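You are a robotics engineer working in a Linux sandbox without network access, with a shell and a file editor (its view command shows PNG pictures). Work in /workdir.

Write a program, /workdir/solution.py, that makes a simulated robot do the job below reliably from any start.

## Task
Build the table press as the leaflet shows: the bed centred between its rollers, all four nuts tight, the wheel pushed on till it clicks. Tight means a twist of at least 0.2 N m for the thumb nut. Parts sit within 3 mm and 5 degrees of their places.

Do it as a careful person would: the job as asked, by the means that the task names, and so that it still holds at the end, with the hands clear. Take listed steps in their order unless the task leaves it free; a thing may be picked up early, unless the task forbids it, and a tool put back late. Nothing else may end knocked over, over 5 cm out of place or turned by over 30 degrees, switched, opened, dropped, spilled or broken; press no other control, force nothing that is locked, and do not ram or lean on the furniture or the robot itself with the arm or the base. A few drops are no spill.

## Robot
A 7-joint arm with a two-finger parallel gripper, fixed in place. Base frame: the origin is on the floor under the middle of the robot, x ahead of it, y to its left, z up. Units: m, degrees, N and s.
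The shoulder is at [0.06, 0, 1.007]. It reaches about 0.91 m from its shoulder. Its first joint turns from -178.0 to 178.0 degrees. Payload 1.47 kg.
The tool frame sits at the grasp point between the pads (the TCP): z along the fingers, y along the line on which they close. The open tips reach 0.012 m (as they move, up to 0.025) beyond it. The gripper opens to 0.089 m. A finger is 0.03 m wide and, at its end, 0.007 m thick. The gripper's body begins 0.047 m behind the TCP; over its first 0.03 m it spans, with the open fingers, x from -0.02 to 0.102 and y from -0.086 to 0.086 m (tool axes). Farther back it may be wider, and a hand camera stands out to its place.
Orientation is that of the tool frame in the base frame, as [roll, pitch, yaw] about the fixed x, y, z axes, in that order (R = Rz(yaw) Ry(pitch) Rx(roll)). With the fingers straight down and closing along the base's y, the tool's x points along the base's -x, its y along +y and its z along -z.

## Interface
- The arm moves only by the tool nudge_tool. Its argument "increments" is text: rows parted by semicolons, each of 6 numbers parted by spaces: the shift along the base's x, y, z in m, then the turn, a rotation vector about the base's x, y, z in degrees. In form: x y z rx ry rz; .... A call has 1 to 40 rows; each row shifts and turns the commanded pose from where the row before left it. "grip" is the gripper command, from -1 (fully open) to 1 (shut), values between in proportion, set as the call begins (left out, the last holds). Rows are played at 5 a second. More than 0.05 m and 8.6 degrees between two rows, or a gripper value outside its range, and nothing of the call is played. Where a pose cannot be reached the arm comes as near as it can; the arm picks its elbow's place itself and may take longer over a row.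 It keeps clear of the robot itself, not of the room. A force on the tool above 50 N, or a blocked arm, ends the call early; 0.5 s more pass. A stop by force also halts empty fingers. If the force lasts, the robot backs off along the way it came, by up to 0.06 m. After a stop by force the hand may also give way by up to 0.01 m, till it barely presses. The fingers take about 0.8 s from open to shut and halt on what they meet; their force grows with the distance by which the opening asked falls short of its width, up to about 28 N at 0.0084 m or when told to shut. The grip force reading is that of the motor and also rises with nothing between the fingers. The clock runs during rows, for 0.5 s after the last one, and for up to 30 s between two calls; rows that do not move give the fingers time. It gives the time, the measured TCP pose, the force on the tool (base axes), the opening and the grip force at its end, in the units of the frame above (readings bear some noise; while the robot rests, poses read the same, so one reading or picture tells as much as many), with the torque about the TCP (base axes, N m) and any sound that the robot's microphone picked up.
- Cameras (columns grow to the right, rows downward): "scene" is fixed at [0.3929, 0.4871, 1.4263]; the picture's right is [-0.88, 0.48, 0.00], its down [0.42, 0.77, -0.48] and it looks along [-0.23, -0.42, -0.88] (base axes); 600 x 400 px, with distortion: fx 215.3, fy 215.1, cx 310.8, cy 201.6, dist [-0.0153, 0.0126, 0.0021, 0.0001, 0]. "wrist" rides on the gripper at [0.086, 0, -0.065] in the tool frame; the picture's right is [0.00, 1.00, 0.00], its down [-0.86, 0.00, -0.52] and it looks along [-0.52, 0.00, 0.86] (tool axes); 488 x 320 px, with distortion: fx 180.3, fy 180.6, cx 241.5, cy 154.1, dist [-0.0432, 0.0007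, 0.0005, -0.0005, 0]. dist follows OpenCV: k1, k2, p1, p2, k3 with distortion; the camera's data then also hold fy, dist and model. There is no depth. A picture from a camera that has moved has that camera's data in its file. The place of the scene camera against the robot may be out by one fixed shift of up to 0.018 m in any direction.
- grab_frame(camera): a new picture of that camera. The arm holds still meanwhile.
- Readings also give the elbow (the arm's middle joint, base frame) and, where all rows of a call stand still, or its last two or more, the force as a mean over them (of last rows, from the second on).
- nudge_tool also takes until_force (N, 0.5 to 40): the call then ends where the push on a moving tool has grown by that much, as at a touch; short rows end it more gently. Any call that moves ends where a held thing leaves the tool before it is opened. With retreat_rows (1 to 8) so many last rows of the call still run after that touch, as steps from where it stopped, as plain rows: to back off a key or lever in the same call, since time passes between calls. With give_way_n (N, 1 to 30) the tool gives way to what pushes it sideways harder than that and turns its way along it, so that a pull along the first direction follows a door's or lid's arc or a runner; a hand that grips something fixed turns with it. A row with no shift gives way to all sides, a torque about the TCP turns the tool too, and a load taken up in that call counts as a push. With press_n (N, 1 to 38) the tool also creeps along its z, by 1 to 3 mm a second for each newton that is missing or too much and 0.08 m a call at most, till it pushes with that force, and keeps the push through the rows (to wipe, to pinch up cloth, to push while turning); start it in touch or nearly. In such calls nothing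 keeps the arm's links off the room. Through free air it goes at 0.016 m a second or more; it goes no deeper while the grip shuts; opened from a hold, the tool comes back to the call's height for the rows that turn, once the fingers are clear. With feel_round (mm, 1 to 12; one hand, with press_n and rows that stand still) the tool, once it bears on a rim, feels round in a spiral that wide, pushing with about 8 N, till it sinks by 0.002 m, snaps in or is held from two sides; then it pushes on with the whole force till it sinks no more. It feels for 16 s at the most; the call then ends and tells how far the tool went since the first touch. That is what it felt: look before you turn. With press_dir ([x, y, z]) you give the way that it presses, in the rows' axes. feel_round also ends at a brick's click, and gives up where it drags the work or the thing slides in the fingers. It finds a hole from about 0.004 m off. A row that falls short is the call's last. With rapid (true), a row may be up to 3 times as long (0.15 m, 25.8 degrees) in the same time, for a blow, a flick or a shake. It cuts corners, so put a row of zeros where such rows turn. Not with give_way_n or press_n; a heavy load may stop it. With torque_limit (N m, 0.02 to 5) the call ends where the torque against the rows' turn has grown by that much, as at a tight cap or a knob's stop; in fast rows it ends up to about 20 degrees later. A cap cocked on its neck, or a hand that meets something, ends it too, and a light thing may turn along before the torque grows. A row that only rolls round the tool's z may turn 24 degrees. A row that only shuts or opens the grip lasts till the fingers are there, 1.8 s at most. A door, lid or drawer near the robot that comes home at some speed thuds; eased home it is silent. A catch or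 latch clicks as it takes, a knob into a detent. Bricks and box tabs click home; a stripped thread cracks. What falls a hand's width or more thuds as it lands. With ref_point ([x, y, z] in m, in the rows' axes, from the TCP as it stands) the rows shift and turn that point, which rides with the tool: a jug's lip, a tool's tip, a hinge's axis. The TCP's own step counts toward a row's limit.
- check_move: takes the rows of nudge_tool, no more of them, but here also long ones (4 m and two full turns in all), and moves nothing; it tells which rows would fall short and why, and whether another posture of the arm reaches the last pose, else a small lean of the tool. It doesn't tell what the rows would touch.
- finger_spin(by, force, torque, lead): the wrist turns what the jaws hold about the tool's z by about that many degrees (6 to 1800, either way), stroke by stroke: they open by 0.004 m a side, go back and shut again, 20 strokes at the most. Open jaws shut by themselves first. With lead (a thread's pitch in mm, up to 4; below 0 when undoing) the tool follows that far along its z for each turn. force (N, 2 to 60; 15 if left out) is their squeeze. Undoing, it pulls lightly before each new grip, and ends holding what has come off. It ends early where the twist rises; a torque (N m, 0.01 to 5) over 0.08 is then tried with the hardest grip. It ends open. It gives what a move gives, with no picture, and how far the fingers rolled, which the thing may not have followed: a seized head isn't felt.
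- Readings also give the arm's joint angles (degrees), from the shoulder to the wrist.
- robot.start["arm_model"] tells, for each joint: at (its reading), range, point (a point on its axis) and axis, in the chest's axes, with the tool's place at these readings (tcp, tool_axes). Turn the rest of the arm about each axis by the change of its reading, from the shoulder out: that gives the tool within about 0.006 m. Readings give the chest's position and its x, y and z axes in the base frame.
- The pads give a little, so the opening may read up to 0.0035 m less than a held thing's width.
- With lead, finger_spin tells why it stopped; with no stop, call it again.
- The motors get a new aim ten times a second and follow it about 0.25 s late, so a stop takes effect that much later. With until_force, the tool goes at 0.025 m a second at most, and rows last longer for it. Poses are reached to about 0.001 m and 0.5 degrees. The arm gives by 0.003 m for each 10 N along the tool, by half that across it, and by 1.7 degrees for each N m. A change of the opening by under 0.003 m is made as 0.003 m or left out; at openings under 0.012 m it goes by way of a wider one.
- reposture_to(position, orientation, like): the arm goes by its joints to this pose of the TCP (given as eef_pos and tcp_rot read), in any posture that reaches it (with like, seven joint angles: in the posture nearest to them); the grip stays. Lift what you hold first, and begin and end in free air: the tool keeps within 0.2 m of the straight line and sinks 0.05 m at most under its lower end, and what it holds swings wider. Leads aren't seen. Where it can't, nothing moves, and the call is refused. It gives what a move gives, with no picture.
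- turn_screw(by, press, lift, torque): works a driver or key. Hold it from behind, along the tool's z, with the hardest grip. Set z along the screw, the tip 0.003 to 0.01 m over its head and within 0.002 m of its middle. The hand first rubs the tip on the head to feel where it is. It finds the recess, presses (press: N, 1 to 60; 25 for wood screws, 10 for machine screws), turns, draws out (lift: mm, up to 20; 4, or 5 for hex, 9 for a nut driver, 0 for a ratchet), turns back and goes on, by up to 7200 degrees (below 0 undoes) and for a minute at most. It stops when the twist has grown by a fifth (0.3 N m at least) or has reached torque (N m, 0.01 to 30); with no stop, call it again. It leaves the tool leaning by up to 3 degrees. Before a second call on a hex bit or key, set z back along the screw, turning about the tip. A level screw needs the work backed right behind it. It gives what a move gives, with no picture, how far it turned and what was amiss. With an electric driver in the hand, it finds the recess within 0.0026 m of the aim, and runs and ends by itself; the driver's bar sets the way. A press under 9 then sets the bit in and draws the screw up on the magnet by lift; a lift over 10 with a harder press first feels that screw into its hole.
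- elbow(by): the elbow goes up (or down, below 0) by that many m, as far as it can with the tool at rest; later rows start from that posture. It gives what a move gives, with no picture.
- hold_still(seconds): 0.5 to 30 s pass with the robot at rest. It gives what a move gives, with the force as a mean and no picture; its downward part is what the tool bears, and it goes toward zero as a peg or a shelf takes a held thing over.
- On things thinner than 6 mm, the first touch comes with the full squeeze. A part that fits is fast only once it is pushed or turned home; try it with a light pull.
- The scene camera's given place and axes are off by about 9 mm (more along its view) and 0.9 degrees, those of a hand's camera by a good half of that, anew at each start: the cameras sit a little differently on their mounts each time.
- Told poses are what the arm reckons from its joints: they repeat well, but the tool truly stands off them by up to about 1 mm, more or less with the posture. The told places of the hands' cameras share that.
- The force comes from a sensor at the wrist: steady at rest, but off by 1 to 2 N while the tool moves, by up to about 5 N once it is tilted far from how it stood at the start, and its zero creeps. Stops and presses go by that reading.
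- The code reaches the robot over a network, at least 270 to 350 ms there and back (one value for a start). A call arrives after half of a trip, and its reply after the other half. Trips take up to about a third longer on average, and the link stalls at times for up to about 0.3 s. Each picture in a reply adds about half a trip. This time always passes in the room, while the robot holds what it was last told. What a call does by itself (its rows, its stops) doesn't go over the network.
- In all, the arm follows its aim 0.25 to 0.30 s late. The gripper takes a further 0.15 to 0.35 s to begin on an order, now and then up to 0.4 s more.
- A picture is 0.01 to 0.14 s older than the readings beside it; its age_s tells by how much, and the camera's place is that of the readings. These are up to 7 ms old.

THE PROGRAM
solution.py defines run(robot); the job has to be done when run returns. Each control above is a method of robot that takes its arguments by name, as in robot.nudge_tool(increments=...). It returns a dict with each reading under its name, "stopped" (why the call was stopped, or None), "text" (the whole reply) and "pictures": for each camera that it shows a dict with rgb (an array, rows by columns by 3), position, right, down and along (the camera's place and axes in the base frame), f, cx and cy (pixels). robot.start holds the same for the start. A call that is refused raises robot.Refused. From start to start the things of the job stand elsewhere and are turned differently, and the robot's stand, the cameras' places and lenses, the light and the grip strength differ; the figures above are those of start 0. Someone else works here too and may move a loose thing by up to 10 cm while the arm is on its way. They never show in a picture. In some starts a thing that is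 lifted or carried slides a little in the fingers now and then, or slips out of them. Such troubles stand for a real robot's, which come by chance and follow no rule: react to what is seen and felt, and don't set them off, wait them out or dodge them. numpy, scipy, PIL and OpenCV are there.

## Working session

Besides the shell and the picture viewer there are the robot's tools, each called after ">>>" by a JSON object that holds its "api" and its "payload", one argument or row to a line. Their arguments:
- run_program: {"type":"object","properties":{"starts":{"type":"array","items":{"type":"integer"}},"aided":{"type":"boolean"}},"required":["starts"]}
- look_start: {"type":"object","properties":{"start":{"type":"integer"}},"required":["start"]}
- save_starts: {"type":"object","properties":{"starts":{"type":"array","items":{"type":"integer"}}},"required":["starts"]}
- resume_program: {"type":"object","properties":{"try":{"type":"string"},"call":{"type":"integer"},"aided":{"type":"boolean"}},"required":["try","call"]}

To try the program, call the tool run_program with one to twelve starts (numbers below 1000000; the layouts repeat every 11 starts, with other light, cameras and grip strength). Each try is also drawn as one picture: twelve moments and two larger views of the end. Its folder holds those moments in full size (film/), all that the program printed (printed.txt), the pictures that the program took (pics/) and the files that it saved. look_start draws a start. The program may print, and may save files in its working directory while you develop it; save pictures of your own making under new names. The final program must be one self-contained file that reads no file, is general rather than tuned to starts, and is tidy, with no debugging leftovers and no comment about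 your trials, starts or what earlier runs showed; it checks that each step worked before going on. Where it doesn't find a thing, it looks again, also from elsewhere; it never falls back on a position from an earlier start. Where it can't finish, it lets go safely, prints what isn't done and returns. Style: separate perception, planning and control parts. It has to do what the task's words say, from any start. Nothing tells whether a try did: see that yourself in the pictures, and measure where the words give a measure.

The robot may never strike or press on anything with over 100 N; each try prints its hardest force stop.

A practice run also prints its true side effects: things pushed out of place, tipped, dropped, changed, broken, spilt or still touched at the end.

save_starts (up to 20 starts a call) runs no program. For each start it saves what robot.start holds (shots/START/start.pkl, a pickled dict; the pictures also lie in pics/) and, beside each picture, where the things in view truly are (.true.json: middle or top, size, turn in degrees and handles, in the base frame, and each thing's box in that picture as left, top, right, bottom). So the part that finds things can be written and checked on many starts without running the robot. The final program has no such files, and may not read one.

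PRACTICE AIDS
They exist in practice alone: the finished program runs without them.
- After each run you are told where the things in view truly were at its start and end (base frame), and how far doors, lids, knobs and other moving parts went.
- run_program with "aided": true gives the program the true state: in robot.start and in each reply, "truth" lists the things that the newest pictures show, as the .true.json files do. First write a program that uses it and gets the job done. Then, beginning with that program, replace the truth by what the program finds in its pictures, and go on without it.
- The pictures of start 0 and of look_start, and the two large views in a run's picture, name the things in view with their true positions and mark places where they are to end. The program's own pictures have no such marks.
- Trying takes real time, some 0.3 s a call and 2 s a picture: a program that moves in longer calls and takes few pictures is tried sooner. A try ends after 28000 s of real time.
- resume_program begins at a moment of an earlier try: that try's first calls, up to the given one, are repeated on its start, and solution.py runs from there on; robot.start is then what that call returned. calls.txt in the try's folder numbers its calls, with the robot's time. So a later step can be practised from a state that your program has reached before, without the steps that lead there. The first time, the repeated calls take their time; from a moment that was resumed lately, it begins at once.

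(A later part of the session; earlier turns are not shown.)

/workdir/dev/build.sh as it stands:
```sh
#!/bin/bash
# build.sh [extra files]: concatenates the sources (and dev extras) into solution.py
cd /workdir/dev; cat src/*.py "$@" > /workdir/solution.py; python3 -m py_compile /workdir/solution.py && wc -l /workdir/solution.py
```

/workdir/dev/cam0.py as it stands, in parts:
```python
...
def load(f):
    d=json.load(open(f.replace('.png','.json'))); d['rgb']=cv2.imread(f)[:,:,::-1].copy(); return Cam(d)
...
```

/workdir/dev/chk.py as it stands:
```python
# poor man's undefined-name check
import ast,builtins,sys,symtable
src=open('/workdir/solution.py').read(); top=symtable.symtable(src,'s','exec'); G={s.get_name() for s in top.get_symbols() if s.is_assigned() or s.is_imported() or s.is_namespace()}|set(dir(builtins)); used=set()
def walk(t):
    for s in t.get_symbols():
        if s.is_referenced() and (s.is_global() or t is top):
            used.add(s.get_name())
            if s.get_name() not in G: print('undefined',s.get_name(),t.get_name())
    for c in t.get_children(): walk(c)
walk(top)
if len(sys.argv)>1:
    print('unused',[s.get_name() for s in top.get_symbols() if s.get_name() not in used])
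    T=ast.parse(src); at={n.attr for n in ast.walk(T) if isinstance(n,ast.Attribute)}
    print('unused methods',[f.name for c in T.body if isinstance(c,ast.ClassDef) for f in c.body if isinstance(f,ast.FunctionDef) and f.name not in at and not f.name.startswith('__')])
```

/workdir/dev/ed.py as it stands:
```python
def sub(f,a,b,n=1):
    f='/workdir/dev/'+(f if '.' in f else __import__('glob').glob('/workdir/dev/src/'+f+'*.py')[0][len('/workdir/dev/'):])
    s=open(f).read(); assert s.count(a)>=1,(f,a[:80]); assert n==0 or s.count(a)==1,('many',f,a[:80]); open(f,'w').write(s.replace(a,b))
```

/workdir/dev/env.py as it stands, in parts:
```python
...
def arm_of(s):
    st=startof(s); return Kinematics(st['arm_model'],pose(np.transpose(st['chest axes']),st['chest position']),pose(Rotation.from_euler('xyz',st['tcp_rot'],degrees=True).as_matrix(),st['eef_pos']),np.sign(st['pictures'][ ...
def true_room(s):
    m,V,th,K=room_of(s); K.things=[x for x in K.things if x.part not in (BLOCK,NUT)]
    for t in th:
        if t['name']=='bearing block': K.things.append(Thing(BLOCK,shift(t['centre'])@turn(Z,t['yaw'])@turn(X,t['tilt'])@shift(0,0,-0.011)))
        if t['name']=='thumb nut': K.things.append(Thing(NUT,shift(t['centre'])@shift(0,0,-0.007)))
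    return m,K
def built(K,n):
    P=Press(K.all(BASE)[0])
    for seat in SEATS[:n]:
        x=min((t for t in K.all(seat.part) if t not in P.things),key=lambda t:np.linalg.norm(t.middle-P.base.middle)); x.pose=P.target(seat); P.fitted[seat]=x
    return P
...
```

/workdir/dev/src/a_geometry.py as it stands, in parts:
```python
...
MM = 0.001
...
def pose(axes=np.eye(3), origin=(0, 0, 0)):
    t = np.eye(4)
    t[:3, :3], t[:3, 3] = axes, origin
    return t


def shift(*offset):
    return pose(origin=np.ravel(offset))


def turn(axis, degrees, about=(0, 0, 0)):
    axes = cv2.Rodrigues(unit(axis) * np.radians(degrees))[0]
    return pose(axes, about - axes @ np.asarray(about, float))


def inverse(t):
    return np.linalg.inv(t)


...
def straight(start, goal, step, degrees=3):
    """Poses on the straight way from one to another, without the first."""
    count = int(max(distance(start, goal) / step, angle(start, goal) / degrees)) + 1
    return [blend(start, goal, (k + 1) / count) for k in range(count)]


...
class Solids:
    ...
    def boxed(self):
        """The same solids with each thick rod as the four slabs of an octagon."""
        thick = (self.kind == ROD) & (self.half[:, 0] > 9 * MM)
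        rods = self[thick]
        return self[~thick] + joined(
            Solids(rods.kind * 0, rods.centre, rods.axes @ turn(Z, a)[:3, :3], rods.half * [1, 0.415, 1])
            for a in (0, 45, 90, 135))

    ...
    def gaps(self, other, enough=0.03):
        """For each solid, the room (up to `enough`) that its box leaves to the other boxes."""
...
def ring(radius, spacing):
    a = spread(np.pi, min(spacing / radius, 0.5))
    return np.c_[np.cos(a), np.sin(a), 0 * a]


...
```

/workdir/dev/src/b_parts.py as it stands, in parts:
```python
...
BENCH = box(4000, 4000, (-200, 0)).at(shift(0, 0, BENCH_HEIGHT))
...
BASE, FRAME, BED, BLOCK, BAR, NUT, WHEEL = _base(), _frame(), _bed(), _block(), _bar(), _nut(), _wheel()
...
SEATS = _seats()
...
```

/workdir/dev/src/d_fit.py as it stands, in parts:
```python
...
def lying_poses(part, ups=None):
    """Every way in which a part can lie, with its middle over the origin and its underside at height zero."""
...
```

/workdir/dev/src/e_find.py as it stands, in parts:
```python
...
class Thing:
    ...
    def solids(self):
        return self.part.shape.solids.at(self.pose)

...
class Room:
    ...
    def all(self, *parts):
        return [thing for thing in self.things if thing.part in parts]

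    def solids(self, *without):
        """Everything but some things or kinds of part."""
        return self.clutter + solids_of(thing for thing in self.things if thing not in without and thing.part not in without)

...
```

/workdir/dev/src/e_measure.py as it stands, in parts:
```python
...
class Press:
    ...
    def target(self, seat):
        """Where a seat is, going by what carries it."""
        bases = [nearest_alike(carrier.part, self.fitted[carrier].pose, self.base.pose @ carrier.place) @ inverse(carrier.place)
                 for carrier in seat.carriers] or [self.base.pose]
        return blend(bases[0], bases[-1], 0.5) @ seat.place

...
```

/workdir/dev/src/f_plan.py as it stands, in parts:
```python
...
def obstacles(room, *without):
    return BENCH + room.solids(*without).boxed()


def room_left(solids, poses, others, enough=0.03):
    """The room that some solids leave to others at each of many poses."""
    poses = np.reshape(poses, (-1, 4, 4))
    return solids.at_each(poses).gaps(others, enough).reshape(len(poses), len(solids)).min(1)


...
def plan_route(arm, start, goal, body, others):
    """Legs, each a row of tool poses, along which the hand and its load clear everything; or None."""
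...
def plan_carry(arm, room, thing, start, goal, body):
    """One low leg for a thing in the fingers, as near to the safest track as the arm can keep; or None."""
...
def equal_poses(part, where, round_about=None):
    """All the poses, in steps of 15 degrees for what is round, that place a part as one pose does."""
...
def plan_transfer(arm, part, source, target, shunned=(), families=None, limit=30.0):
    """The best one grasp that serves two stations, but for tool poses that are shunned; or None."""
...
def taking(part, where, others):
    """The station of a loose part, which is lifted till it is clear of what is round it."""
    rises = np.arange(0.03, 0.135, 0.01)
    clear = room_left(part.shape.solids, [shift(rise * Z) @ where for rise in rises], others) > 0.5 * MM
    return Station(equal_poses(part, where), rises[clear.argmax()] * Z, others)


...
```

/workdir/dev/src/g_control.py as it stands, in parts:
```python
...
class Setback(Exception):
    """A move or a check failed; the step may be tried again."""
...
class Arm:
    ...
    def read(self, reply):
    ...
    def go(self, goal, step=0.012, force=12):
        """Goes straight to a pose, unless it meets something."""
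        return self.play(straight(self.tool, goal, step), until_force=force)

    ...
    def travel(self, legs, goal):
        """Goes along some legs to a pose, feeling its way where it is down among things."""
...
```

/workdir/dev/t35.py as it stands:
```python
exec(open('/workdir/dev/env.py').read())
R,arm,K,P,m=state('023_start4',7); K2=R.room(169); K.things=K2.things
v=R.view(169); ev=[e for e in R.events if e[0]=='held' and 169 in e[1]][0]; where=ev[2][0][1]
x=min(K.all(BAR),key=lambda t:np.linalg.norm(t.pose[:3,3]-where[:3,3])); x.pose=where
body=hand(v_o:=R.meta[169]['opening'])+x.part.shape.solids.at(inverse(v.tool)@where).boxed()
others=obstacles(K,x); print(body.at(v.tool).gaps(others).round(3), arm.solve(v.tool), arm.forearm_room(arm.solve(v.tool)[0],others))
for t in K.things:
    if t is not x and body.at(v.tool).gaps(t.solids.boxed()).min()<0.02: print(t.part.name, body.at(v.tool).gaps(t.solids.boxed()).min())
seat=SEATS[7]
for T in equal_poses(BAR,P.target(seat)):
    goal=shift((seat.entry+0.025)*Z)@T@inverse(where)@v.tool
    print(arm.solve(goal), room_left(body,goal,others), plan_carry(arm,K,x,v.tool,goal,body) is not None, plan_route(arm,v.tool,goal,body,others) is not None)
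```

```bash
cd /workdir/dev; cat > e20.py <<'E'
from ed import sub
sub('f_','''def safest_track(''','''def sidestep(tool, body, others):
    """The pose at or beside one, and within a straight move of it, that has the most room above it."""
    def spare(start, goal):
        return room_left(body, straight(start, goal, 0.008), others, 0.01).min()

    here = room_left(body, tool, others, 0.005)[0]
    steps = [shift(side * far) @ tool for far in (0, 0.025, 0.05) for side in ring(1, 0.5)]
    return max((step for step in steps if spare(tool, step) > here - 1 * MM), key=lambda step: spare(step, shift(0.12 * Z) @ step))


def safest_track(''')
sub('f_','''    rises = np.arange(0.03, 0.135, 0.01)
''','''    rises = np.r_[0.03, 0.02, 0.01, 0.04:0.135:0.01]
''')
sub('h_','''        arm, room, held = self.arm, self.room, self.arm.load and self.arm.load.thing
        legs = held and plan_carry(arm.model, room, held, arm.tool, goal, arm.body)
        legs = legs or plan_route(arm.model, arm.tool, goal, arm.body, obstacles(room, held) if room else BENCH)
        if legs is None:
            raise Setback('no clear way for the hand')
        arm.travel(legs, goal)
''','''        """Goes to a pose round all that is known, after a step aside if something hangs over the hand or its load."""
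        arm, held = self.arm, self.arm.load and self.arm.load.thing
        others = obstacles(self.room, held) if self.room else BENCH
        for _ in range(2):
            legs = held and plan_carry(arm.model, self.room, held, arm.tool, goal, arm.body)
            legs = legs or plan_route(arm.model, arm.tool, goal, arm.body, others)
            if legs is not None:
                return arm.travel(legs, goal)
            arm.go(sidestep(arm.tool, arm.body, others), 4 * MM, 6)
        raise Setback('no clear way for the hand')
''')
E
python3 e20.py; cat >> t35.py <<'E'
T2=sidestep(v.tool,body,others); print((T2-v.tool)[:3,3]); x.pose=T2@inverse(v.tool)@where
for T in equal_poses(BAR,P.target(seat)):
    goal=shift((seat.entry+0.025)*Z)@T@inverse(where)@v.tool
    print(plan_carry(arm,K,x,T2,goal,body) is not None, plan_route(arm,T2,goal,body,others) is not None)
E
python3 t35.py | tail -3
cat > t36.py <<'E'
exec(open('/workdir/dev/env.py').read())
# how often is there no grasp for small parts lying on the press
rng=np.random.default_rng(1)
for s in map(int,sys.argv[1:]):
  for k,zs,yr in ((9,0.060,(0.02,0.08)),(9,0.016,(0.0,0.075)),(5,0.060,(0.02,0.08)),(9,0.0,(0.085,0.11))):
    m,K=true_room(s); arm=arm_of(s); P=built(K,k); seat=SEATS[k]; x=[t for t in K.all(seat.part) if t not in P.things][0]; out=[]
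    while len(out)<8:
        p=(rng.uniform(-0.08,0.08) if zs<0.05 else rng.uniform(-0.05,0.05),rng.uniform(*yr)*rng.choice([-1,1]))
        up=x.part.ups[rng.integers(len(x.part.ups))]
        x.pose=P.base.pose@shift(*p,zs+0.0005)@turn(Z,rng.uniform(0,360))@lying_poses(x.part,[up])[0]
        if x.solids.boxed().gaps(K.solids(x).boxed()).min()<0: continue
        src=taking(x.part,x.pose,obstacles(K,x)); tr=plan_transfer(arm,x.part,src,src,limit=40)
        out.append('(%d,%d,%s)%s'%(p[0]*1e3,p[1]*1e3,'s' if up[2]==0 else 'u','%.0f'%tr.cost if tr else 'NONE'))
    print(s,seat.part.name,zs,' '.join(out),flush=True)
E
(python3 t36.py 0 4 > /tmp/a.txt 2>&1 &  python3 t36.py 8 2 > /tmp/b.txt 2>&1; wait); cat /tmp/a.txt /tmp/b.txt
```

```text
[0.0065 0.0241 0.    ]
False True
False True
0 thumb nut 0.06 (-18,-45,s)1 (-17,-67,u)1 (-36,44,u)1 (25,-36,u)14 (46,-63,u)1 (12,-66,u)1 (33,50,u)1 (-35,-69,s)1
0 thumb nut 0.016 (48,72,u)NONE (27,68,s)NONE (24,32,s)NONE (-38,-57,s)NONE (-19,-31,u)NONE (13,62,s)NONE (15,68,s)NONE (0,58,u)NONE
0 bearing block 0.06 (-20,70,u)1 (-31,43,u)1 (2,-38,s)1 (-29,79,u)0 (14,-42,s)1 (-48,49,u)1 (24,46,u)0 (34,-56,u)0
0 thumb nut 0.0 (-21,-104,u)3 (-20,96,u)18 (9,94,s)NONE (57,-103,u)2 (45,91,u)NONE (6,-104,u)18 (-74,-89,s)4 (-54,108,u)1
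4 thumb nut 0.06 (-35,63,u)1 (-38,-41,u)2 (-23,35,u)2 (24,-59,u)1 (-7,-61,u)1 (25,40,u)1 (42,57,u)1 (-46,68,s)NONE
4 thumb nut 0.016 (27,51,u)NONE (-69,-72,u)4 (-24,-56,u)NONE (-35,-41,u)NONE (-12,-43,s)NONE (23,-43,u)NONE (0,-39,u)NONE (-19,46,u)NONE
4 bearing block 0.06 (42,-59,u)1 (-6,57,s)1 (-29,41,s)4 (-37,-77,s)1 (-30,48,s)1 (31,-48,s)1 (44,77,s)1 (21,33,s)1
4 thumb nut 0.0 (-15,93,s)NONE (78,-103,s)18 (29,-95,u)21 (-30,-97,u)16 (5,-88,u)NONE (-4,-105,u)3 (59,-89,u)3 (-58,98,u)3
8 thumb nut 0.06 (-18,-45,s)1 (-17,-67,u)1 (-36,44,u)1 (25,-36,u)5 (46,-63,u)1 (12,-66,u)1 (33,50,u)1 (-35,-69,s)1
8 thumb nut 0.016 (48,72,u)NONE (27,68,s)NONE (24,32,s)NONE (-38,-57,s)NONE (-19,-31,u)NONE (13,62,s)NONE (15,68,s)NONE (0,58,u)NONE
8 bearing block 0.06 (-20,70,u)1 (-31,43,u)1 (2,-38,s)1 (-29,79,u)0 (14,-42,s)1 (-48,49,u)1 (24,46,u)0 (34,-56,u)0
8 thumb nut 0.0 (-21,-104,u)16 (-20,96,u)18 (9,94,s)NONE (57,-103,u)3 (45,91,u)3 (6,-104,u)22 (-74,-89,s)19 (-54,108,u)1
2 thumb nut 0.06 (-35,63,u)1 (-38,-41,u)2 (-23,35,u)3 (24,-59,u)1 (-7,-61,u)1 (25,40,u)1 (42,57,u)1 (-46,68,s)31
2 thumb nut 0.016 (27,51,u)NONE (-69,-72,u)NONE (-24,-56,u)NONE (-35,-41,u)NONE (-12,-43,s)NONE (23,-43,u)NONE (0,-39,u)NONE (-19,46,u)NONE
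2 bearing block 0.06 (42,-59,u)1 (-6,57,s)1 (-29,41,s)4 (-37,-77,s)1 (-30,48,s)1 (31,-48,s)1 (44,77,s)1 (21,33,s)1
2 thumb nut 0.0 (-15,93,s)NONE (78,-103,s)NONE (29,-95,u)NONE (-30,-97,u)NONE (5,-88,u)NONE (-4,-105,u)NONE (59,-89,u)NONE (-58,98,u)3
```

```bash
cd /workdir/dev; cat cfg.json; echo '{"drops":2,"odds":{"9":0.7,"10":0.7,"11":0.7,"12":0.7}}' > cfg.json; ./build.sh hooks.py; python3 chk.py
```

```text
{"drops": 1, "odds": {"0":0.5,"1":0.6,"2":0.6,"3":0.8,"4":0.6,"5":0.6,"6":0.6,"7":0.6,"8":0.6,"9":0.5,"10":0.5,"11":0.5,"12":0.5,"13":1}}
2656 /workdir/solution.py
```

>>> {"api": "run_program", "payload": {
  "starts": [8,9,10,2,22,23,28,25],
  "aided": true
}}

```text
start 8: the program ran to its end; ended at 5329 s after 1546 calls; force stops 0; side effects: tp upper on the floor; picture: runs/024_start8/film.png
truly, at the start (base frame, m): press base middle [0.499, 0.431, 0.805], turned -134.0 degrees; side frame middle [0.037, 0.66, 0.785], turned -124.0 degrees; side frame middle [0.189, 0.656, 0.793], turned 98.0 degrees; bare roller middle [0.548, 0.118, 0.764], turned 44.0 degrees; felted roller middle [0.605, 0.16, 0.764], turned 44.0 degrees; press bed middle [0.28, 0.561, 0.772], turned -46.0 degrees; bearing block middle [0.637, 0.021, 0.759], turned -70.0 degrees; bridge bar middle [0.285, 0.403, 0.761], turned 124.0 degrees; bearing block middle [0.774, 0.407, 0.751], turned -5.0 degrees; bridge bar middle [0.403, 0.541, 0.761], turned -46.0 degrees; thumb nut middle [0.688, 0.29, 0.755], turned -46.0 degrees; thumb nut middle [0.635, 0.237, 0.755], turned -46.0 degrees; thumb nut middle [0.675, 0.179, 0.755], turned -46.0 degrees; thumb nut middle [0.724, 0.129, 0.755], turned -46.0 degrees; star wheel middle [0.759, 0.212, 0.765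], turned -46.0 degrees
truly, at the end (base frame, m): press base middle [0.499, 0.431, 0.805], turned -134.0 degrees; side frame middle [0.457, 0.387, 0.801], turned 46.0 degrees; side frame middle [0.542, 0.475, 0.801], turned -134.0 degrees; press bed middle [0.501, 0.431, 0.806], turned -133.0 degrees; bearing block middle [0.453, 0.383, 0.795], turned 46.0 degrees; bridge bar middle [0.453, 0.384, 0.859], turned -133.0 degrees; bearing block middle [0.546, 0.479, 0.806], turned 46.0 degrees; bridge bar middle [0.545, 0.479, 0.859], turned 46.0 degrees; thumb nut middle [0.483, 0.355, 0.87], turned -86.0 degrees; thumb nut middle [0.515, 0.508, 0.87], turned -69.0 degrees; thumb nut middle [0.423, 0.413, 0.87], turned -31.0 degrees; thumb nut middle [0.575, 0.45, 0.87], turned -61.0 degrees; star wheel middle [0.76, 0.213, 0.765], turned -46.0 degrees; roller board middle [0.645, 0.184, 0.747], turned -46.0 degrees; frame board middle [0.272, 0.569, 0.753], turned -46.0 degrees
Setback: the side frame slipped out of the fingers.
Setback: the side frame slipped out of the fingers.
Setback: the bare roller slipped out of the fingers.
Setback: the bed slipped out of the fingers.
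Setback: the felted roller slipped out of the fingers.
Setback: no grasp suits the felted roller.
Setback: no grasp suits the felted roller.
Setback: no grasp suits the felted roller.
GAVE UP 4
Setback: the bearing block slipped out of the fingers.
Setback: no viewpoint is within reach.
Setback: the bearing block slipped out of the fingers.
Setback: the bearing block is not to be seen on its seat.
Setback: the bearing block has been moved.
Setback: the bearing block is not to be seen on its seat.
GAVE UP 6
Setback: the bridge bar slipped out of the fingers.
Setback: the bridge bar slipped out of the fingers.
Setback: the thumb nut slipped out of the fingers.
Setback: the thumb nut is not to be seen on its seat.
Setback: the thumb nut slipped out of the fingers.
Setback: the thumb nut is not to be seen on its seat.
Setback: the thumb nut does not come within reach.
BUILT

start 9: the program ran to its end; ended at 4531 s after 1322 calls; force stops 0; side effects: none; picture: runs/024_start9/film.png
truly, at the start (base frame, m): press base middle [0.44, 0.444, 0.805], turned -145.0 degrees; side frame middle [0.1, 0.587, 0.793], turned -39.0 degrees; side frame middle [0.107, 0.747, 0.785], turned 109.0 degrees; bare roller middle [0.513, 0.142, 0.764], turned 48.0 degrees; felted roller middle [0.568, 0.188, 0.764], turned 48.0 degrees; press bed middle [0.247, 0.602, 0.772], turned -45.0 degrees; bearing block middle [0.44, 0.266, 0.751], turned -115.0 degrees; bridge bar middle [0.213, 0.44, 0.761], turned 146.0 degrees; bearing block middle [0.643, 0.383, 0.759], turned -146.0 degrees; bridge bar middle [0.37, 0.584, 0.761], turned -45.0 degrees; thumb nut middle [0.642, 0.323, 0.755], turned -42.0 degrees; thumb nut middle [0.592, 0.267, 0.755], turned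 -42.0 degrees; thumb nut middle [0.636, 0.212, 0.755], turned -42.0 degrees; thumb nut middle [0.688, 0.165, 0.755], turned -42.0 degrees; star wheel middle [0.718, 0.251, 0.765], turned -42.0 degrees; roller board middle [0.605, 0.215, 0.747], turned -42.0 degrees
truly, at the end (base frame, m): press base middle [0.44, 0.444, 0.805], turned -145.0 degrees; side frame middle [0.49, 0.478, 0.801], turned -144.0 degrees; side frame middle [0.39, 0.41, 0.801], turned 35.0 degrees; bare roller middle [0.524, 0.182, 0.764], turned -132.0 degrees; felted roller middle [0.568, 0.189, 0.764], turned -132.0 degrees; press bed middle [0.438, 0.443, 0.806], turned -145.0 degrees; bearing block middle [0.484, 0.345, 0.751], turned -73.0 degrees; bridge bar middle [0.385, 0.407, 0.859], turned -145.0 degrees; bearing block middle [0.683, 0.041, 0.751], turned 164.0 degrees; bridge bar middle [0.494, 0.482, 0.859], turned 35.0 degrees; thumb nut middle [0.362, 0.441, 0.87], turned -28.0 degrees; thumb nut middle [0.409, 0.372, 0.87], turned -53.0 degrees; thumb nut middle [0.518, 0.447, 0.87], turned -60.0 degrees; thumb nut middle [0.47, 0.516, 0.87], turned 166.0 degrees; star wheel middle [0.718, 0.251, 0.765], turned -42.0 degrees; roller board middle [0.605, 0.215, 0.747], turned -42.0 degrees
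Setback: the side frame slipped out of the fingers.
Setback: The truth value of an array with more than one element is ambiguous. Use a.any() or a.all().
Setback: the side frame slipped out of the fingers.
Setback: the bare roller slipped out of the fingers.
Setback: no grasp suits the bare roller.
Setback: no grasp suits the bare roller.
Setback: no grasp suits the bare roller.
GAVE UP 2
Setback: the bed slipped out of the fingers.
Setback: no grasp suits the felted roller.
Setback: no grasp suits the felted roller.
Setback: no grasp suits the felted roller.
Setback: no grasp suits the felted roller.
GAVE UP 4
Setback: the bearing block slipped out of the fingers.
Setback: no grasp suits the bearing block.
Setback: the bearing block is not to be seen on its seat.
Setback: the bearing block is not to be seen on its seat.
GAVE UP 5
Setback: no grasp suits the bearing block.
Setback: no clear way for the hand.
Setback: no clear way for the hand.
Setback: the bearing block slipped out of the fingers.
GAVE UP 6
Setback: the bridge bar slipped out of the fingers.
Setback: the bridge bar slipped out of the fingers.
Setback: the thumb nut slipped out of the fingers.
Setback: the thumb nut slipped out of the fingers.
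Setback: the thumb nut slipped out of the fingers.
Setback: the thumb nut slipped out of the fingers.
BUILT

start 10: the program ran to its end; ended at 5097 s after 1509 calls; force stops 0; side effects: none; picture: runs/024_start10/film.png
truly, at the start (base frame, m): press base middle [0.463, 0.319, 0.805], turned -44.0 degrees; side frame middle [0.256, 0.622, 0.793], turned -23.0 degrees; side frame middle [0.102, 0.634, 0.785], turned 144.0 degrees; bare roller middle [0.524, 0.006, 0.764], turned 45.0 degrees; felted roller middle [0.581, 0.048, 0.764], turned 45.0 degrees; press bed middle [0.241, 0.448, 0.772], turned -42.0 degrees; bearing block middle [0.565, 0.171, 0.759], turned -45.0 degrees; bridge bar middle [0.266, 0.293, 0.761], turned -58.0 degrees; bearing block middle [0.834, 0.162, 0.751], turned -149.0 degrees; bridge bar middle [0.406, 0.492, 0.761], turned -147.0 degrees; thumb nut middle [0.663, 0.179, 0.755], turned -45.0 degrees; thumb nut middle [0.61, 0.126, 0.755], turned -45.0 degrees; thumb nut middle [0.651, 0.068, 0.755], turned -45.0 degrees; thumb nut middle [0.719, 0.015, 0.755], turned -16.0 degrees; star wheel middle [0.735, 0.103, 0.765], turned -45.0 degrees; roller board middle [0.62, 0.073, 0.747], turned -45.0 degrees
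truly, at the end (base frame, m): press base middle [0.463, 0.319, 0.805], turned -44.0 degrees; side frame middle [0.419, 0.362, 0.801], turned -44.0 degrees; side frame middle [0.508, 0.277, 0.801], turned 136.0 degrees; felted roller middle [0.47, 0.314, 0.816], turned -134.0 degrees; press bed middle [0.464, 0.319, 0.806], turned -44.0 degrees; bearing block middle [0.415, 0.366, 0.834], turned -44.0 degrees; bridge bar middle [0.357, 0.355, 0.748], turned 147.0 degrees; bearing block middle [0.511, 0.273, 0.834], turned 136.0 degrees; bridge bar middle [0.416, 0.365, 0.859], turned 136.0 degrees; thumb nut middle [0.387, 0.335, 0.87], turned 140.0 degrees; thumb nut middle [0.54, 0.303, 0.87], turned -61.0 degrees; thumb nut middle [0.482, 0.243, 0.87], turned 77.0 degrees; thumb nut middle [0.445, 0.395, 0.87], turned -17.0 degrees; star wheel middle [0.533, 0.253, 0.816], turned -132.0 degrees; frame board middle [0.232, 0.457, 0.753], turned -42.0 degrees; roller board middle [0.62, 0.073, 0.747], turned -45.0 degrees
Setback: the side frame slipped out of the fingers.
Setback: the side frame slipped out of the fingers.
Setback: the bare roller slipped out of the fingers.
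Setback: the fingers met something beside the bare roller.
Setback: the fingers met something beside the bare roller.
Setback: the bed slipped out of the fingers.
Setback: the felted roller slipped out of the fingers.
Setback: the bearing block slipped out of the fingers.
Setback: the bearing block slipped out of the fingers.
Setback: the bridge bar slipped out of the fingers.
Setback: no grasp suits the bridge bar.
Setback: no grasp suits the bridge bar.
Setback: no grasp suits the bridge bar.
Setback: no grasp suits the bridge bar.
Setback: no grasp suits the bridge bar.
GAVE UP 8
Setback: the thumb nut slipped out of the fingers.
Setback: the thumb nut slipped out of the fingers.
Setback: the robot refused a move (it found no way there; nothing moved).
Setback: the thumb nut slipped out of the fingers.
Setback: the thumb nut slipped out of the fingers.
Setback: the star wheel slipped out of the fingers.
BUILT

start 2: the program ran to its end; ended at 5876 s after 1850 calls; force stops 0; side effects: none; picture: runs/024_start2/film.png
truly, at the start (base frame, m): press base middle [0.517, 0.425, 0.805], turned 131.0 degrees; side frame middle [0.211, 0.81, 0.785], turned 88.0 degrees; side frame middle [0.083, 0.706, 0.785], turned -164.0 degrees; bare roller middle [0.56, 0.112, 0.764], turned 45.0 degrees; felted roller middle [0.616, 0.154, 0.764], turned 45.0 degrees; press bed middle [0.282, 0.566, 0.772], turned -45.0 degrees; bearing block middle [0.63, 0.375, 0.751], turned -137.0 degrees; bridge bar middle [0.191, 0.428, 0.759], turned -115.0 degrees; bearing block middle [0.798, 0.448, 0.751], turned -42.0 degrees; bridge bar middle [0.413, 0.53, 0.761], turned 160.0 degrees; thumb nut middle [0.698, 0.285, 0.755], turned -45.0 degrees;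 thumb nut middle [0.645, 0.232, 0.755], turned -45.0 degrees; thumb nut middle [0.676, 0.16, 0.755], turned 129.0 degrees; thumb nut middle [0.735, 0.125, 0.755], turned -45.0 degrees; star wheel middle [0.77, 0.209, 0.765], turned -45.0 degrees
truly, at the end (base frame, m): press base middle [0.529, 0.412, 0.805], turned 131.0 degrees; side frame middle [0.57, 0.366, 0.801], turned 131.0 degrees; side frame middle [0.489, 0.458, 0.801], turned -49.0 degrees; felted roller middle [0.524, 0.418, 0.816], turned 42.0 degrees; press bed middle [0.528, 0.41, 0.806], turned 131.0 degrees; bearing block middle [0.485, 0.462, 0.834], turned 131.0 degrees; bridge bar middle [0.485, 0.462, 0.859], turned -49.0 degrees; bearing block middle [0.574, 0.362, 0.834], turned 131.0 degrees; bridge bar middle [0.572, 0.363, 0.859], turned 131.0 degrees; thumb nut middle [0.454, 0.434, 0.87], turned -9.0 degrees; thumb nut middle [0.517, 0.489, 0.87], turned 54.0 degrees; thumb nut middle [0.541, 0.335, 0.87], turned 54.0 degrees; thumb nut middle [0.604, 0.39, 0.87], turned 46.0 degrees; star wheel middle [0.404, 0.297, 0.757], turned -61.0 degrees; roller board middle [0.656, 0.179, 0.747], turned -45.0 degrees
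Setback: the side frame slipped out of the fingers.
Setback: The truth value of an array with more than one element is ambiguous. Use a.any() or a.all().
Setback: the bare roller slipped out of the fingers.
Setback: the bed slipped out of the fingers.
Setback: the felted roller slipped out of the fingers.
Setback: the bearing block slipped out of the fingers.
Setback: the robot refused a move (it found no way there; nothing moved).
Setback: the bearing block slipped out of the fingers.
Setback: the bridge bar slipped out of the fingers.
Setback: The truth value of an array with more than one element is ambiguous. Use a.any() or a.all().
Setback: the thumb nut slipped out of the fingers.
Setback: the thumb nut slipped out of the fingers.
Setback: the thumb nut slipped out of the fingers.
Setback: the thumb nut slipped out of the fingers.
Setback: the star wheel slipped out of the fingers.
Setback: the star wheel does not go on to its seat.
Setback: the wheel does not click.
Setback: the star wheel does not go on to its seat.
GAVE UP 13
BUILT

start 22: the program ran to its end; ended at 4617 s after 1348 calls; force stops 0; side effects: none; picture: runs/024_start22/film.png
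truly, at the start (base frame, m): press base middle [0.414, 0.412, 0.805], turned -10.0 degrees; side frame middle [-0.025, 0.656, 0.785], turned 106.0 degrees; side frame middle [0.191, 0.697, 0.793], turned 138.0 degrees; bare roller middle [0.467, 0.104, 0.764], turned 46.0 degrees; felted roller middle [0.523, 0.147, 0.764], turned 46.0 degrees; press bed middle [0.211, 0.566, 0.772], turned -45.0 degrees; bearing block middle [0.39, 0.186, 0.759], turned 180.0 degrees; bridge bar middle [0.042, 0.528, 0.761], turned 25.0 degrees; bearing block middle [0.684, 0.336, 0.751], turned 110.0 degrees; bridge bar middle [0.335, 0.549, 0.761], turned -45.0 degrees; thumb nut middle [0.603, 0.278, 0.755], turned -44.0 degrees; thumb nut middle [0.551, 0.225, 0.755], turned -44.0 degrees; thumb nut middle [0.592, 0.167, 0.755], turned -44.0 degrees; thumb nut middle [0.642, 0.118, 0.755], turned -44.0 degrees; star wheel middle [0.676, 0.203, 0.765], turned -44.0 degrees
truly, at the end (base frame, m): press base middle [0.415, 0.412, 0.805], turned -10.0 degrees; side frame middle [0.475, 0.401, 0.801], turned 170.0 degrees; side frame middle [0.354, 0.423, 0.801], turned -10.0 degrees; felted roller middle [0.423, 0.411, 0.816], turned -100.0 degrees; press bed middle [0.414, 0.413, 0.806], turned -10.0 degrees; bearing block middle [0.348, 0.424, 0.834], turned 170.0 degrees; bridge bar middle [0.48, 0.4, 0.859], turned -10.0 degrees; bearing block middle [0.48, 0.4, 0.834], turned 170.0 degrees; bridge bar middle [0.349, 0.424, 0.859], turned 170.0 degrees; thumb nut middle [0.487, 0.441, 0.87], turned -72.0 degrees; thumb nut middle [0.342, 0.382, 0.87], turned -41.0 degrees; thumb nut middle [0.472, 0.359, 0.87], turned -29.0 degrees; thumb nut middle [0.357, 0.465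, 0.87], turned -118.0 degrees; star wheel middle [0.509, 0.395, 0.816], turned -100.0 degrees; roller board middle [0.562, 0.172, 0.747], turned -44.0 degrees
Setback: the side frame slipped out of the fingers.
Setback: The truth value of an array with more than one element is ambiguous. Use a.any() or a.all().
Setback: the bare roller slipped out of the fingers.
Setback: the bed slipped out of the fingers.
Setback: the felted roller slipped out of the fingers.
Setback: the bearing block slipped out of the fingers.
Setback: the bearing block slipped out of the fingers.
Setback: the bridge bar slipped out of the fingers.
Setback: the bridge bar slipped out of the fingers.
Setback: the thumb nut slipped out of the fingers.
Setback: the thumb nut slipped out of the fingers.
Setback: the thumb nut slipped out of the fingers.
Setback: the thumb nut slipped out of the fingers.
Setback: the thumb nut slipped out of the fingers.
Setback: the star wheel slipped out of the fingers.
BUILT

start 23: the program ran to its end; ended at 5912 s after 1714 calls; force stops 0; side effects: none; picture: runs/024_start23/film.png
truly, at the start (base frame, m): press base middle [0.382, 0.274, 0.805], turned -133.0 degrees; side frame middle [-0.022, 0.542, 0.785], turned -59.0 degrees; side frame middle [0.182, 0.764, 0.785], turned 34.0 degrees; bare roller middle [0.489, 0.041, 0.764], turned 45.0 degrees; felted roller middle [0.546, 0.083, 0.764], turned 45.0 degrees; press bed middle [0.211, 0.496, 0.772], turned -45.0 degrees; bearing block middle [0.374, 0.084, 0.752], turned 31.0 degrees; bridge bar middle [0.093, 0.377, 0.758], turned -123.0 degrees; bearing block middle [0.692, 0.237, 0.752], turned 66.0 degrees; bridge bar middle [0.354, 0.454, 0.759], turned 154.0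 degrees; thumb nut middle [0.625, 0.191, 0.755], turned -168.0 degrees; thumb nut middle [0.59, 0.155, 0.755], turned 62.0 degrees; thumb nut middle [0.615, 0.103, 0.755], turned -45.0 degrees; thumb nut middle [0.665, 0.054, 0.755], turned -45.0 degrees; star wheel middle [0.699, 0.138, 0.765], turned -45.0 degrees; roller board middle [0.585, 0.108, 0.747], turned -45.0 degrees
truly, at the end (base frame, m): press base middle [0.382, 0.274, 0.805], turned -132.0 degrees; side frame middle [0.423, 0.319, 0.801], turned -132.0 degrees; side frame middle [0.341, 0.228, 0.801], turned 48.0 degrees; felted roller middle [0.377, 0.267, 0.816], turned 138.0 degrees; press bed middle [0.38, 0.276, 0.806], turned -131.0 degrees; bearing block middle [0.427, 0.323, 0.834], turned -132.0 degrees; bridge bar middle [0.301, 0.177, 0.748], turned 44.0 degrees; bearing block middle [0.338, 0.224, 0.834], turned 48.0 degrees; bridge bar middle [0.427, 0.322, 0.859], turned 47.0 degrees; thumb nut middle [0.306, 0.253, 0.87], turned 166.0 degrees; thumb nut middle [0.368, 0.197, 0.87], turned 90.0 degrees; thumb nut middle [0.457, 0.294, 0.87], turned -7.0 degrees; thumb nut middle [0.395, 0.351, 0.87], turned -4.0 degrees; star wheel middle [0.318, 0.202, 0.816], turned -42.0 degrees; roller board middle [0.583, 0.107, 0.747], turned -45.0 degrees; press leaflet middle [0.529, 0.588, 0.873], turned -43.0 degrees
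Setback: the side frame slipped out of the fingers.
Setback: The truth value of an array with more than one element is ambiguous. Use a.any() or a.all().
Setback: the bare roller slipped out of the fingers.
Setback: the bed slipped out of the fingers.
Setback: the felted roller slipped out of the fingers.
Setback: the bearing block slipped out of the fingers.
Setback: the bearing block slipped out of the fingers.
Setback: the bridge bar slipped out of the fingers.
Setback: the bridge bar slipped out of the fingers.
Setback: no grasp suits the bridge bar.
Setback: no grasp suits the bridge bar.
Setback: no grasp suits the bridge bar.
GAVE UP 8
Setback: the thumb nut slipped out of the fingers.
Setback: the thumb nut slipped out of the fingers.
Setback: the thumb nut slipped out of the fingers.
Setback: the thumb nut slipped out of the fingers.
Setback: the thumb nut slipped out of the fingers.
Setback: the thumb nut is not to be seen on its seat.
Setback: the star wheel slipped out of the fingers.
BUILT

start 28: the program ran to its end; ended at 5047 s after 1444 calls; force stops 0; side effects: none; picture: runs/024_start28/film.png
truly, at the start (base frame, m): press base middle [0.376, 0.379, 0.805], turned 9.0 degrees; side frame middle [0.039, 0.698, 0.785], turned -37.0 degrees; side frame middle [0.163, 0.767, 0.79], turned 7.0 degrees; bare roller middle [0.454, 0.076, 0.764], turned 45.0 degrees; felted roller middle [0.51, 0.119, 0.764], turned 45.0 degrees; press bed middle [0.176, 0.531, 0.772], turned -45.0 degrees; bearing block middle [0.484, 0.287, 0.752], turned 102.0 degrees; bridge bar middle [0.146, 0.343, 0.761], turned -31.0 degrees; bearing block middle [0.655, 0.335, 0.751], turned -96.0 degrees; bridge bar middle [0.3, 0.513, 0.761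], turned -45.0 degrees; thumb nut middle [0.592, 0.25, 0.755], turned -45.0 degrees; thumb nut middle [0.531, 0.203, 0.755], turned 42.0 degrees; thumb nut middle [0.58, 0.139, 0.755], turned -45.0 degrees; thumb nut middle [0.629, 0.089, 0.755], turned -45.0 degrees; star wheel middle [0.655, 0.178, 0.765], turned 69.0 degrees; frame board middle [0.168, 0.539, 0.753], turned -45.0 degrees
truly, at the end (base frame, m): press base middle [0.376, 0.379, 0.805], turned 9.0 degrees; side frame middle [0.316, 0.369, 0.801], turned 9.0 degrees; side frame middle [0.436, 0.389, 0.801], turned -171.0 degrees; felted roller middle [0.385, 0.38, 0.816], turned -81.0 degrees; press bed middle [0.376, 0.378, 0.806], turned -171.0 degrees; bearing block middle [0.31, 0.368, 0.834], turned 9.0 degrees; bridge bar middle [0.441, 0.39, 0.859], turned 9.0 degrees; bearing block middle [0.442, 0.389, 0.834], turned -171.0 degrees; bridge bar middle [0.311, 0.369, 0.859], turned 8.0 degrees; thumb nut middle [0.448, 0.347, 0.87], turned 51.0 degrees; thumb nut middle [0.435, 0.43, 0.87], turned 113.0 degrees; thumb nut middle [0.305, 0.41, 0.87], turned -9.0 degrees; thumb nut middle [0.317, 0.327, 0.87], turned 87.0 degrees; star wheel middle [0.471, 0.394, 0.816], turned 99.0 degrees; roller board middle [0.55, 0.143, 0.747], turned -45.0 degrees
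Setback: The truth value of an array with more than one element is ambiguous. Use a.any() or a.all().
Setback: The truth value of an array with more than one element is ambiguous. Use a.any() or a.all().
Setback: the bare roller slipped out of the fingers.
Setback: The truth value of an array with more than one element is ambiguous. Use a.any() or a.all().
Setback: the felted roller slipped out of the fingers.
Setback: the bearing block slipped out of the fingers.
Setback: the bearing block slipped out of the fingers.
Setback: the bridge bar slipped out of the fingers.
Setback: the bridge bar slipped out of the fingers.
Setback: the thumb nut slipped out of the fingers.
Setback: the thumb nut slipped out of the fingers.
Setback: the thumb nut slipped out of the fingers.
Setback: the star wheel slipped out of the fingers.
Setback: the press has been moved.
BUILT

start 25: the program ran to its end; ended at 4898 s after 1545 calls; force stops 0; side effects: tp wheel on the floor; picture: runs/024_start25/film.png
truly, at the start (base frame, m): press base middle [0.495, 0.33, 0.805], turned 47.0 degrees; side frame middle [0.157, 0.702, 0.785], turned -58.0 degrees; side frame middle [0.31, 0.682, 0.792], turned -69.0 degrees; bare roller middle [0.56, 0.041, 0.764], turned 45.0 degrees; felted roller middle [0.616, 0.083, 0.764], turned 45.0 degrees; press bed middle [0.267, 0.482, 0.772], turned -47.0 degrees; bearing block middle [0.593, 0.253, 0.751], turned 135.0 degrees; bridge bar middle [0.321, 0.327, 0.748], turned -44.0 degrees; bearing block middle [0.76, 0.279, 0.751], turned -118.0 degrees; bridge bar middle [0.419, 0.483, 0.761], turned 135.0 degrees; thumb nut middle [0.685, 0.217, 0.755], turned 50.0 degrees; thumb nut middle [0.645, 0.161, 0.755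], turned -45.0 degrees; thumb nut middle [0.686, 0.103, 0.755], turned -45.0 degrees; thumb nut middle [0.735, 0.054, 0.755], turned -45.0 degrees; star wheel middle [0.77, 0.138, 0.765], turned -45.0 degrees; frame board middle [0.259, 0.49, 0.753], turned -47.0 degrees
truly, at the end (base frame, m): press base middle [0.461, 0.307, 0.805], turned 73.0 degrees; side frame middle [0.444, 0.249, 0.801], turned 73.0 degrees; side frame middle [0.479, 0.365, 0.801], turned -107.0 degrees; felted roller middle [0.464, 0.316, 0.816], turned -17.0 degrees; press bed middle [0.461, 0.307, 0.806], turned -107.0 degrees; bearing block middle [0.442, 0.243, 0.834], turned 73.0 degrees; bridge bar middle [0.481, 0.37, 0.859], turned 73.0 degrees; bearing block middle [0.48, 0.37, 0.834], turned -107.0 degrees; bridge bar middle [0.442, 0.244, 0.859], turned 73.0 degrees; thumb nut middle [0.52, 0.358, 0.87], turned -51.0 degrees; thumb nut middle [0.44, 0.382, 0.87], turned -150.0 degrees; thumb nut middle [0.401, 0.256, 0.87], turned 160.0 degrees; thumb nut middle [0.482, 0.232, 0.87], turned -140.0 degrees; frame board middle [0.259, 0.49, 0.753], turned -47.0 degrees; roller board middle [0.656, 0.109, 0.747], turned -45.0 degrees; press leaflet middle [0.612, 0.573, 0.873], turned -44.0 degrees
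Setback: The truth value of an array with more than one element is ambiguous. Use a.any() or a.all().
Setback: the side frame slipped out of the fingers.
Setback: the bare roller slipped out of the fingers.
Setback: the bed slipped out of the fingers.
Setback: the felted roller slipped out of the fingers.
Setback: the bearing block slipped out of the fingers.
Setback: the bearing block slipped out of the fingers.
Setback: the bridge bar slipped out of the fingers.
Setback: the bridge bar slipped out of the fingers.
Setback: the thumb nut slipped out of the fingers.
Setback: the thumb nut slipped out of the fingers.
Setback: the thumb nut slipped out of the fingers.
Setback: the star wheel slipped out of the fingers.
Setback: no clear way for the hand.
Setback: the star wheel is not to be found.
Setback: the star wheel is not to be found.
GAVE UP 13
BUILT
```

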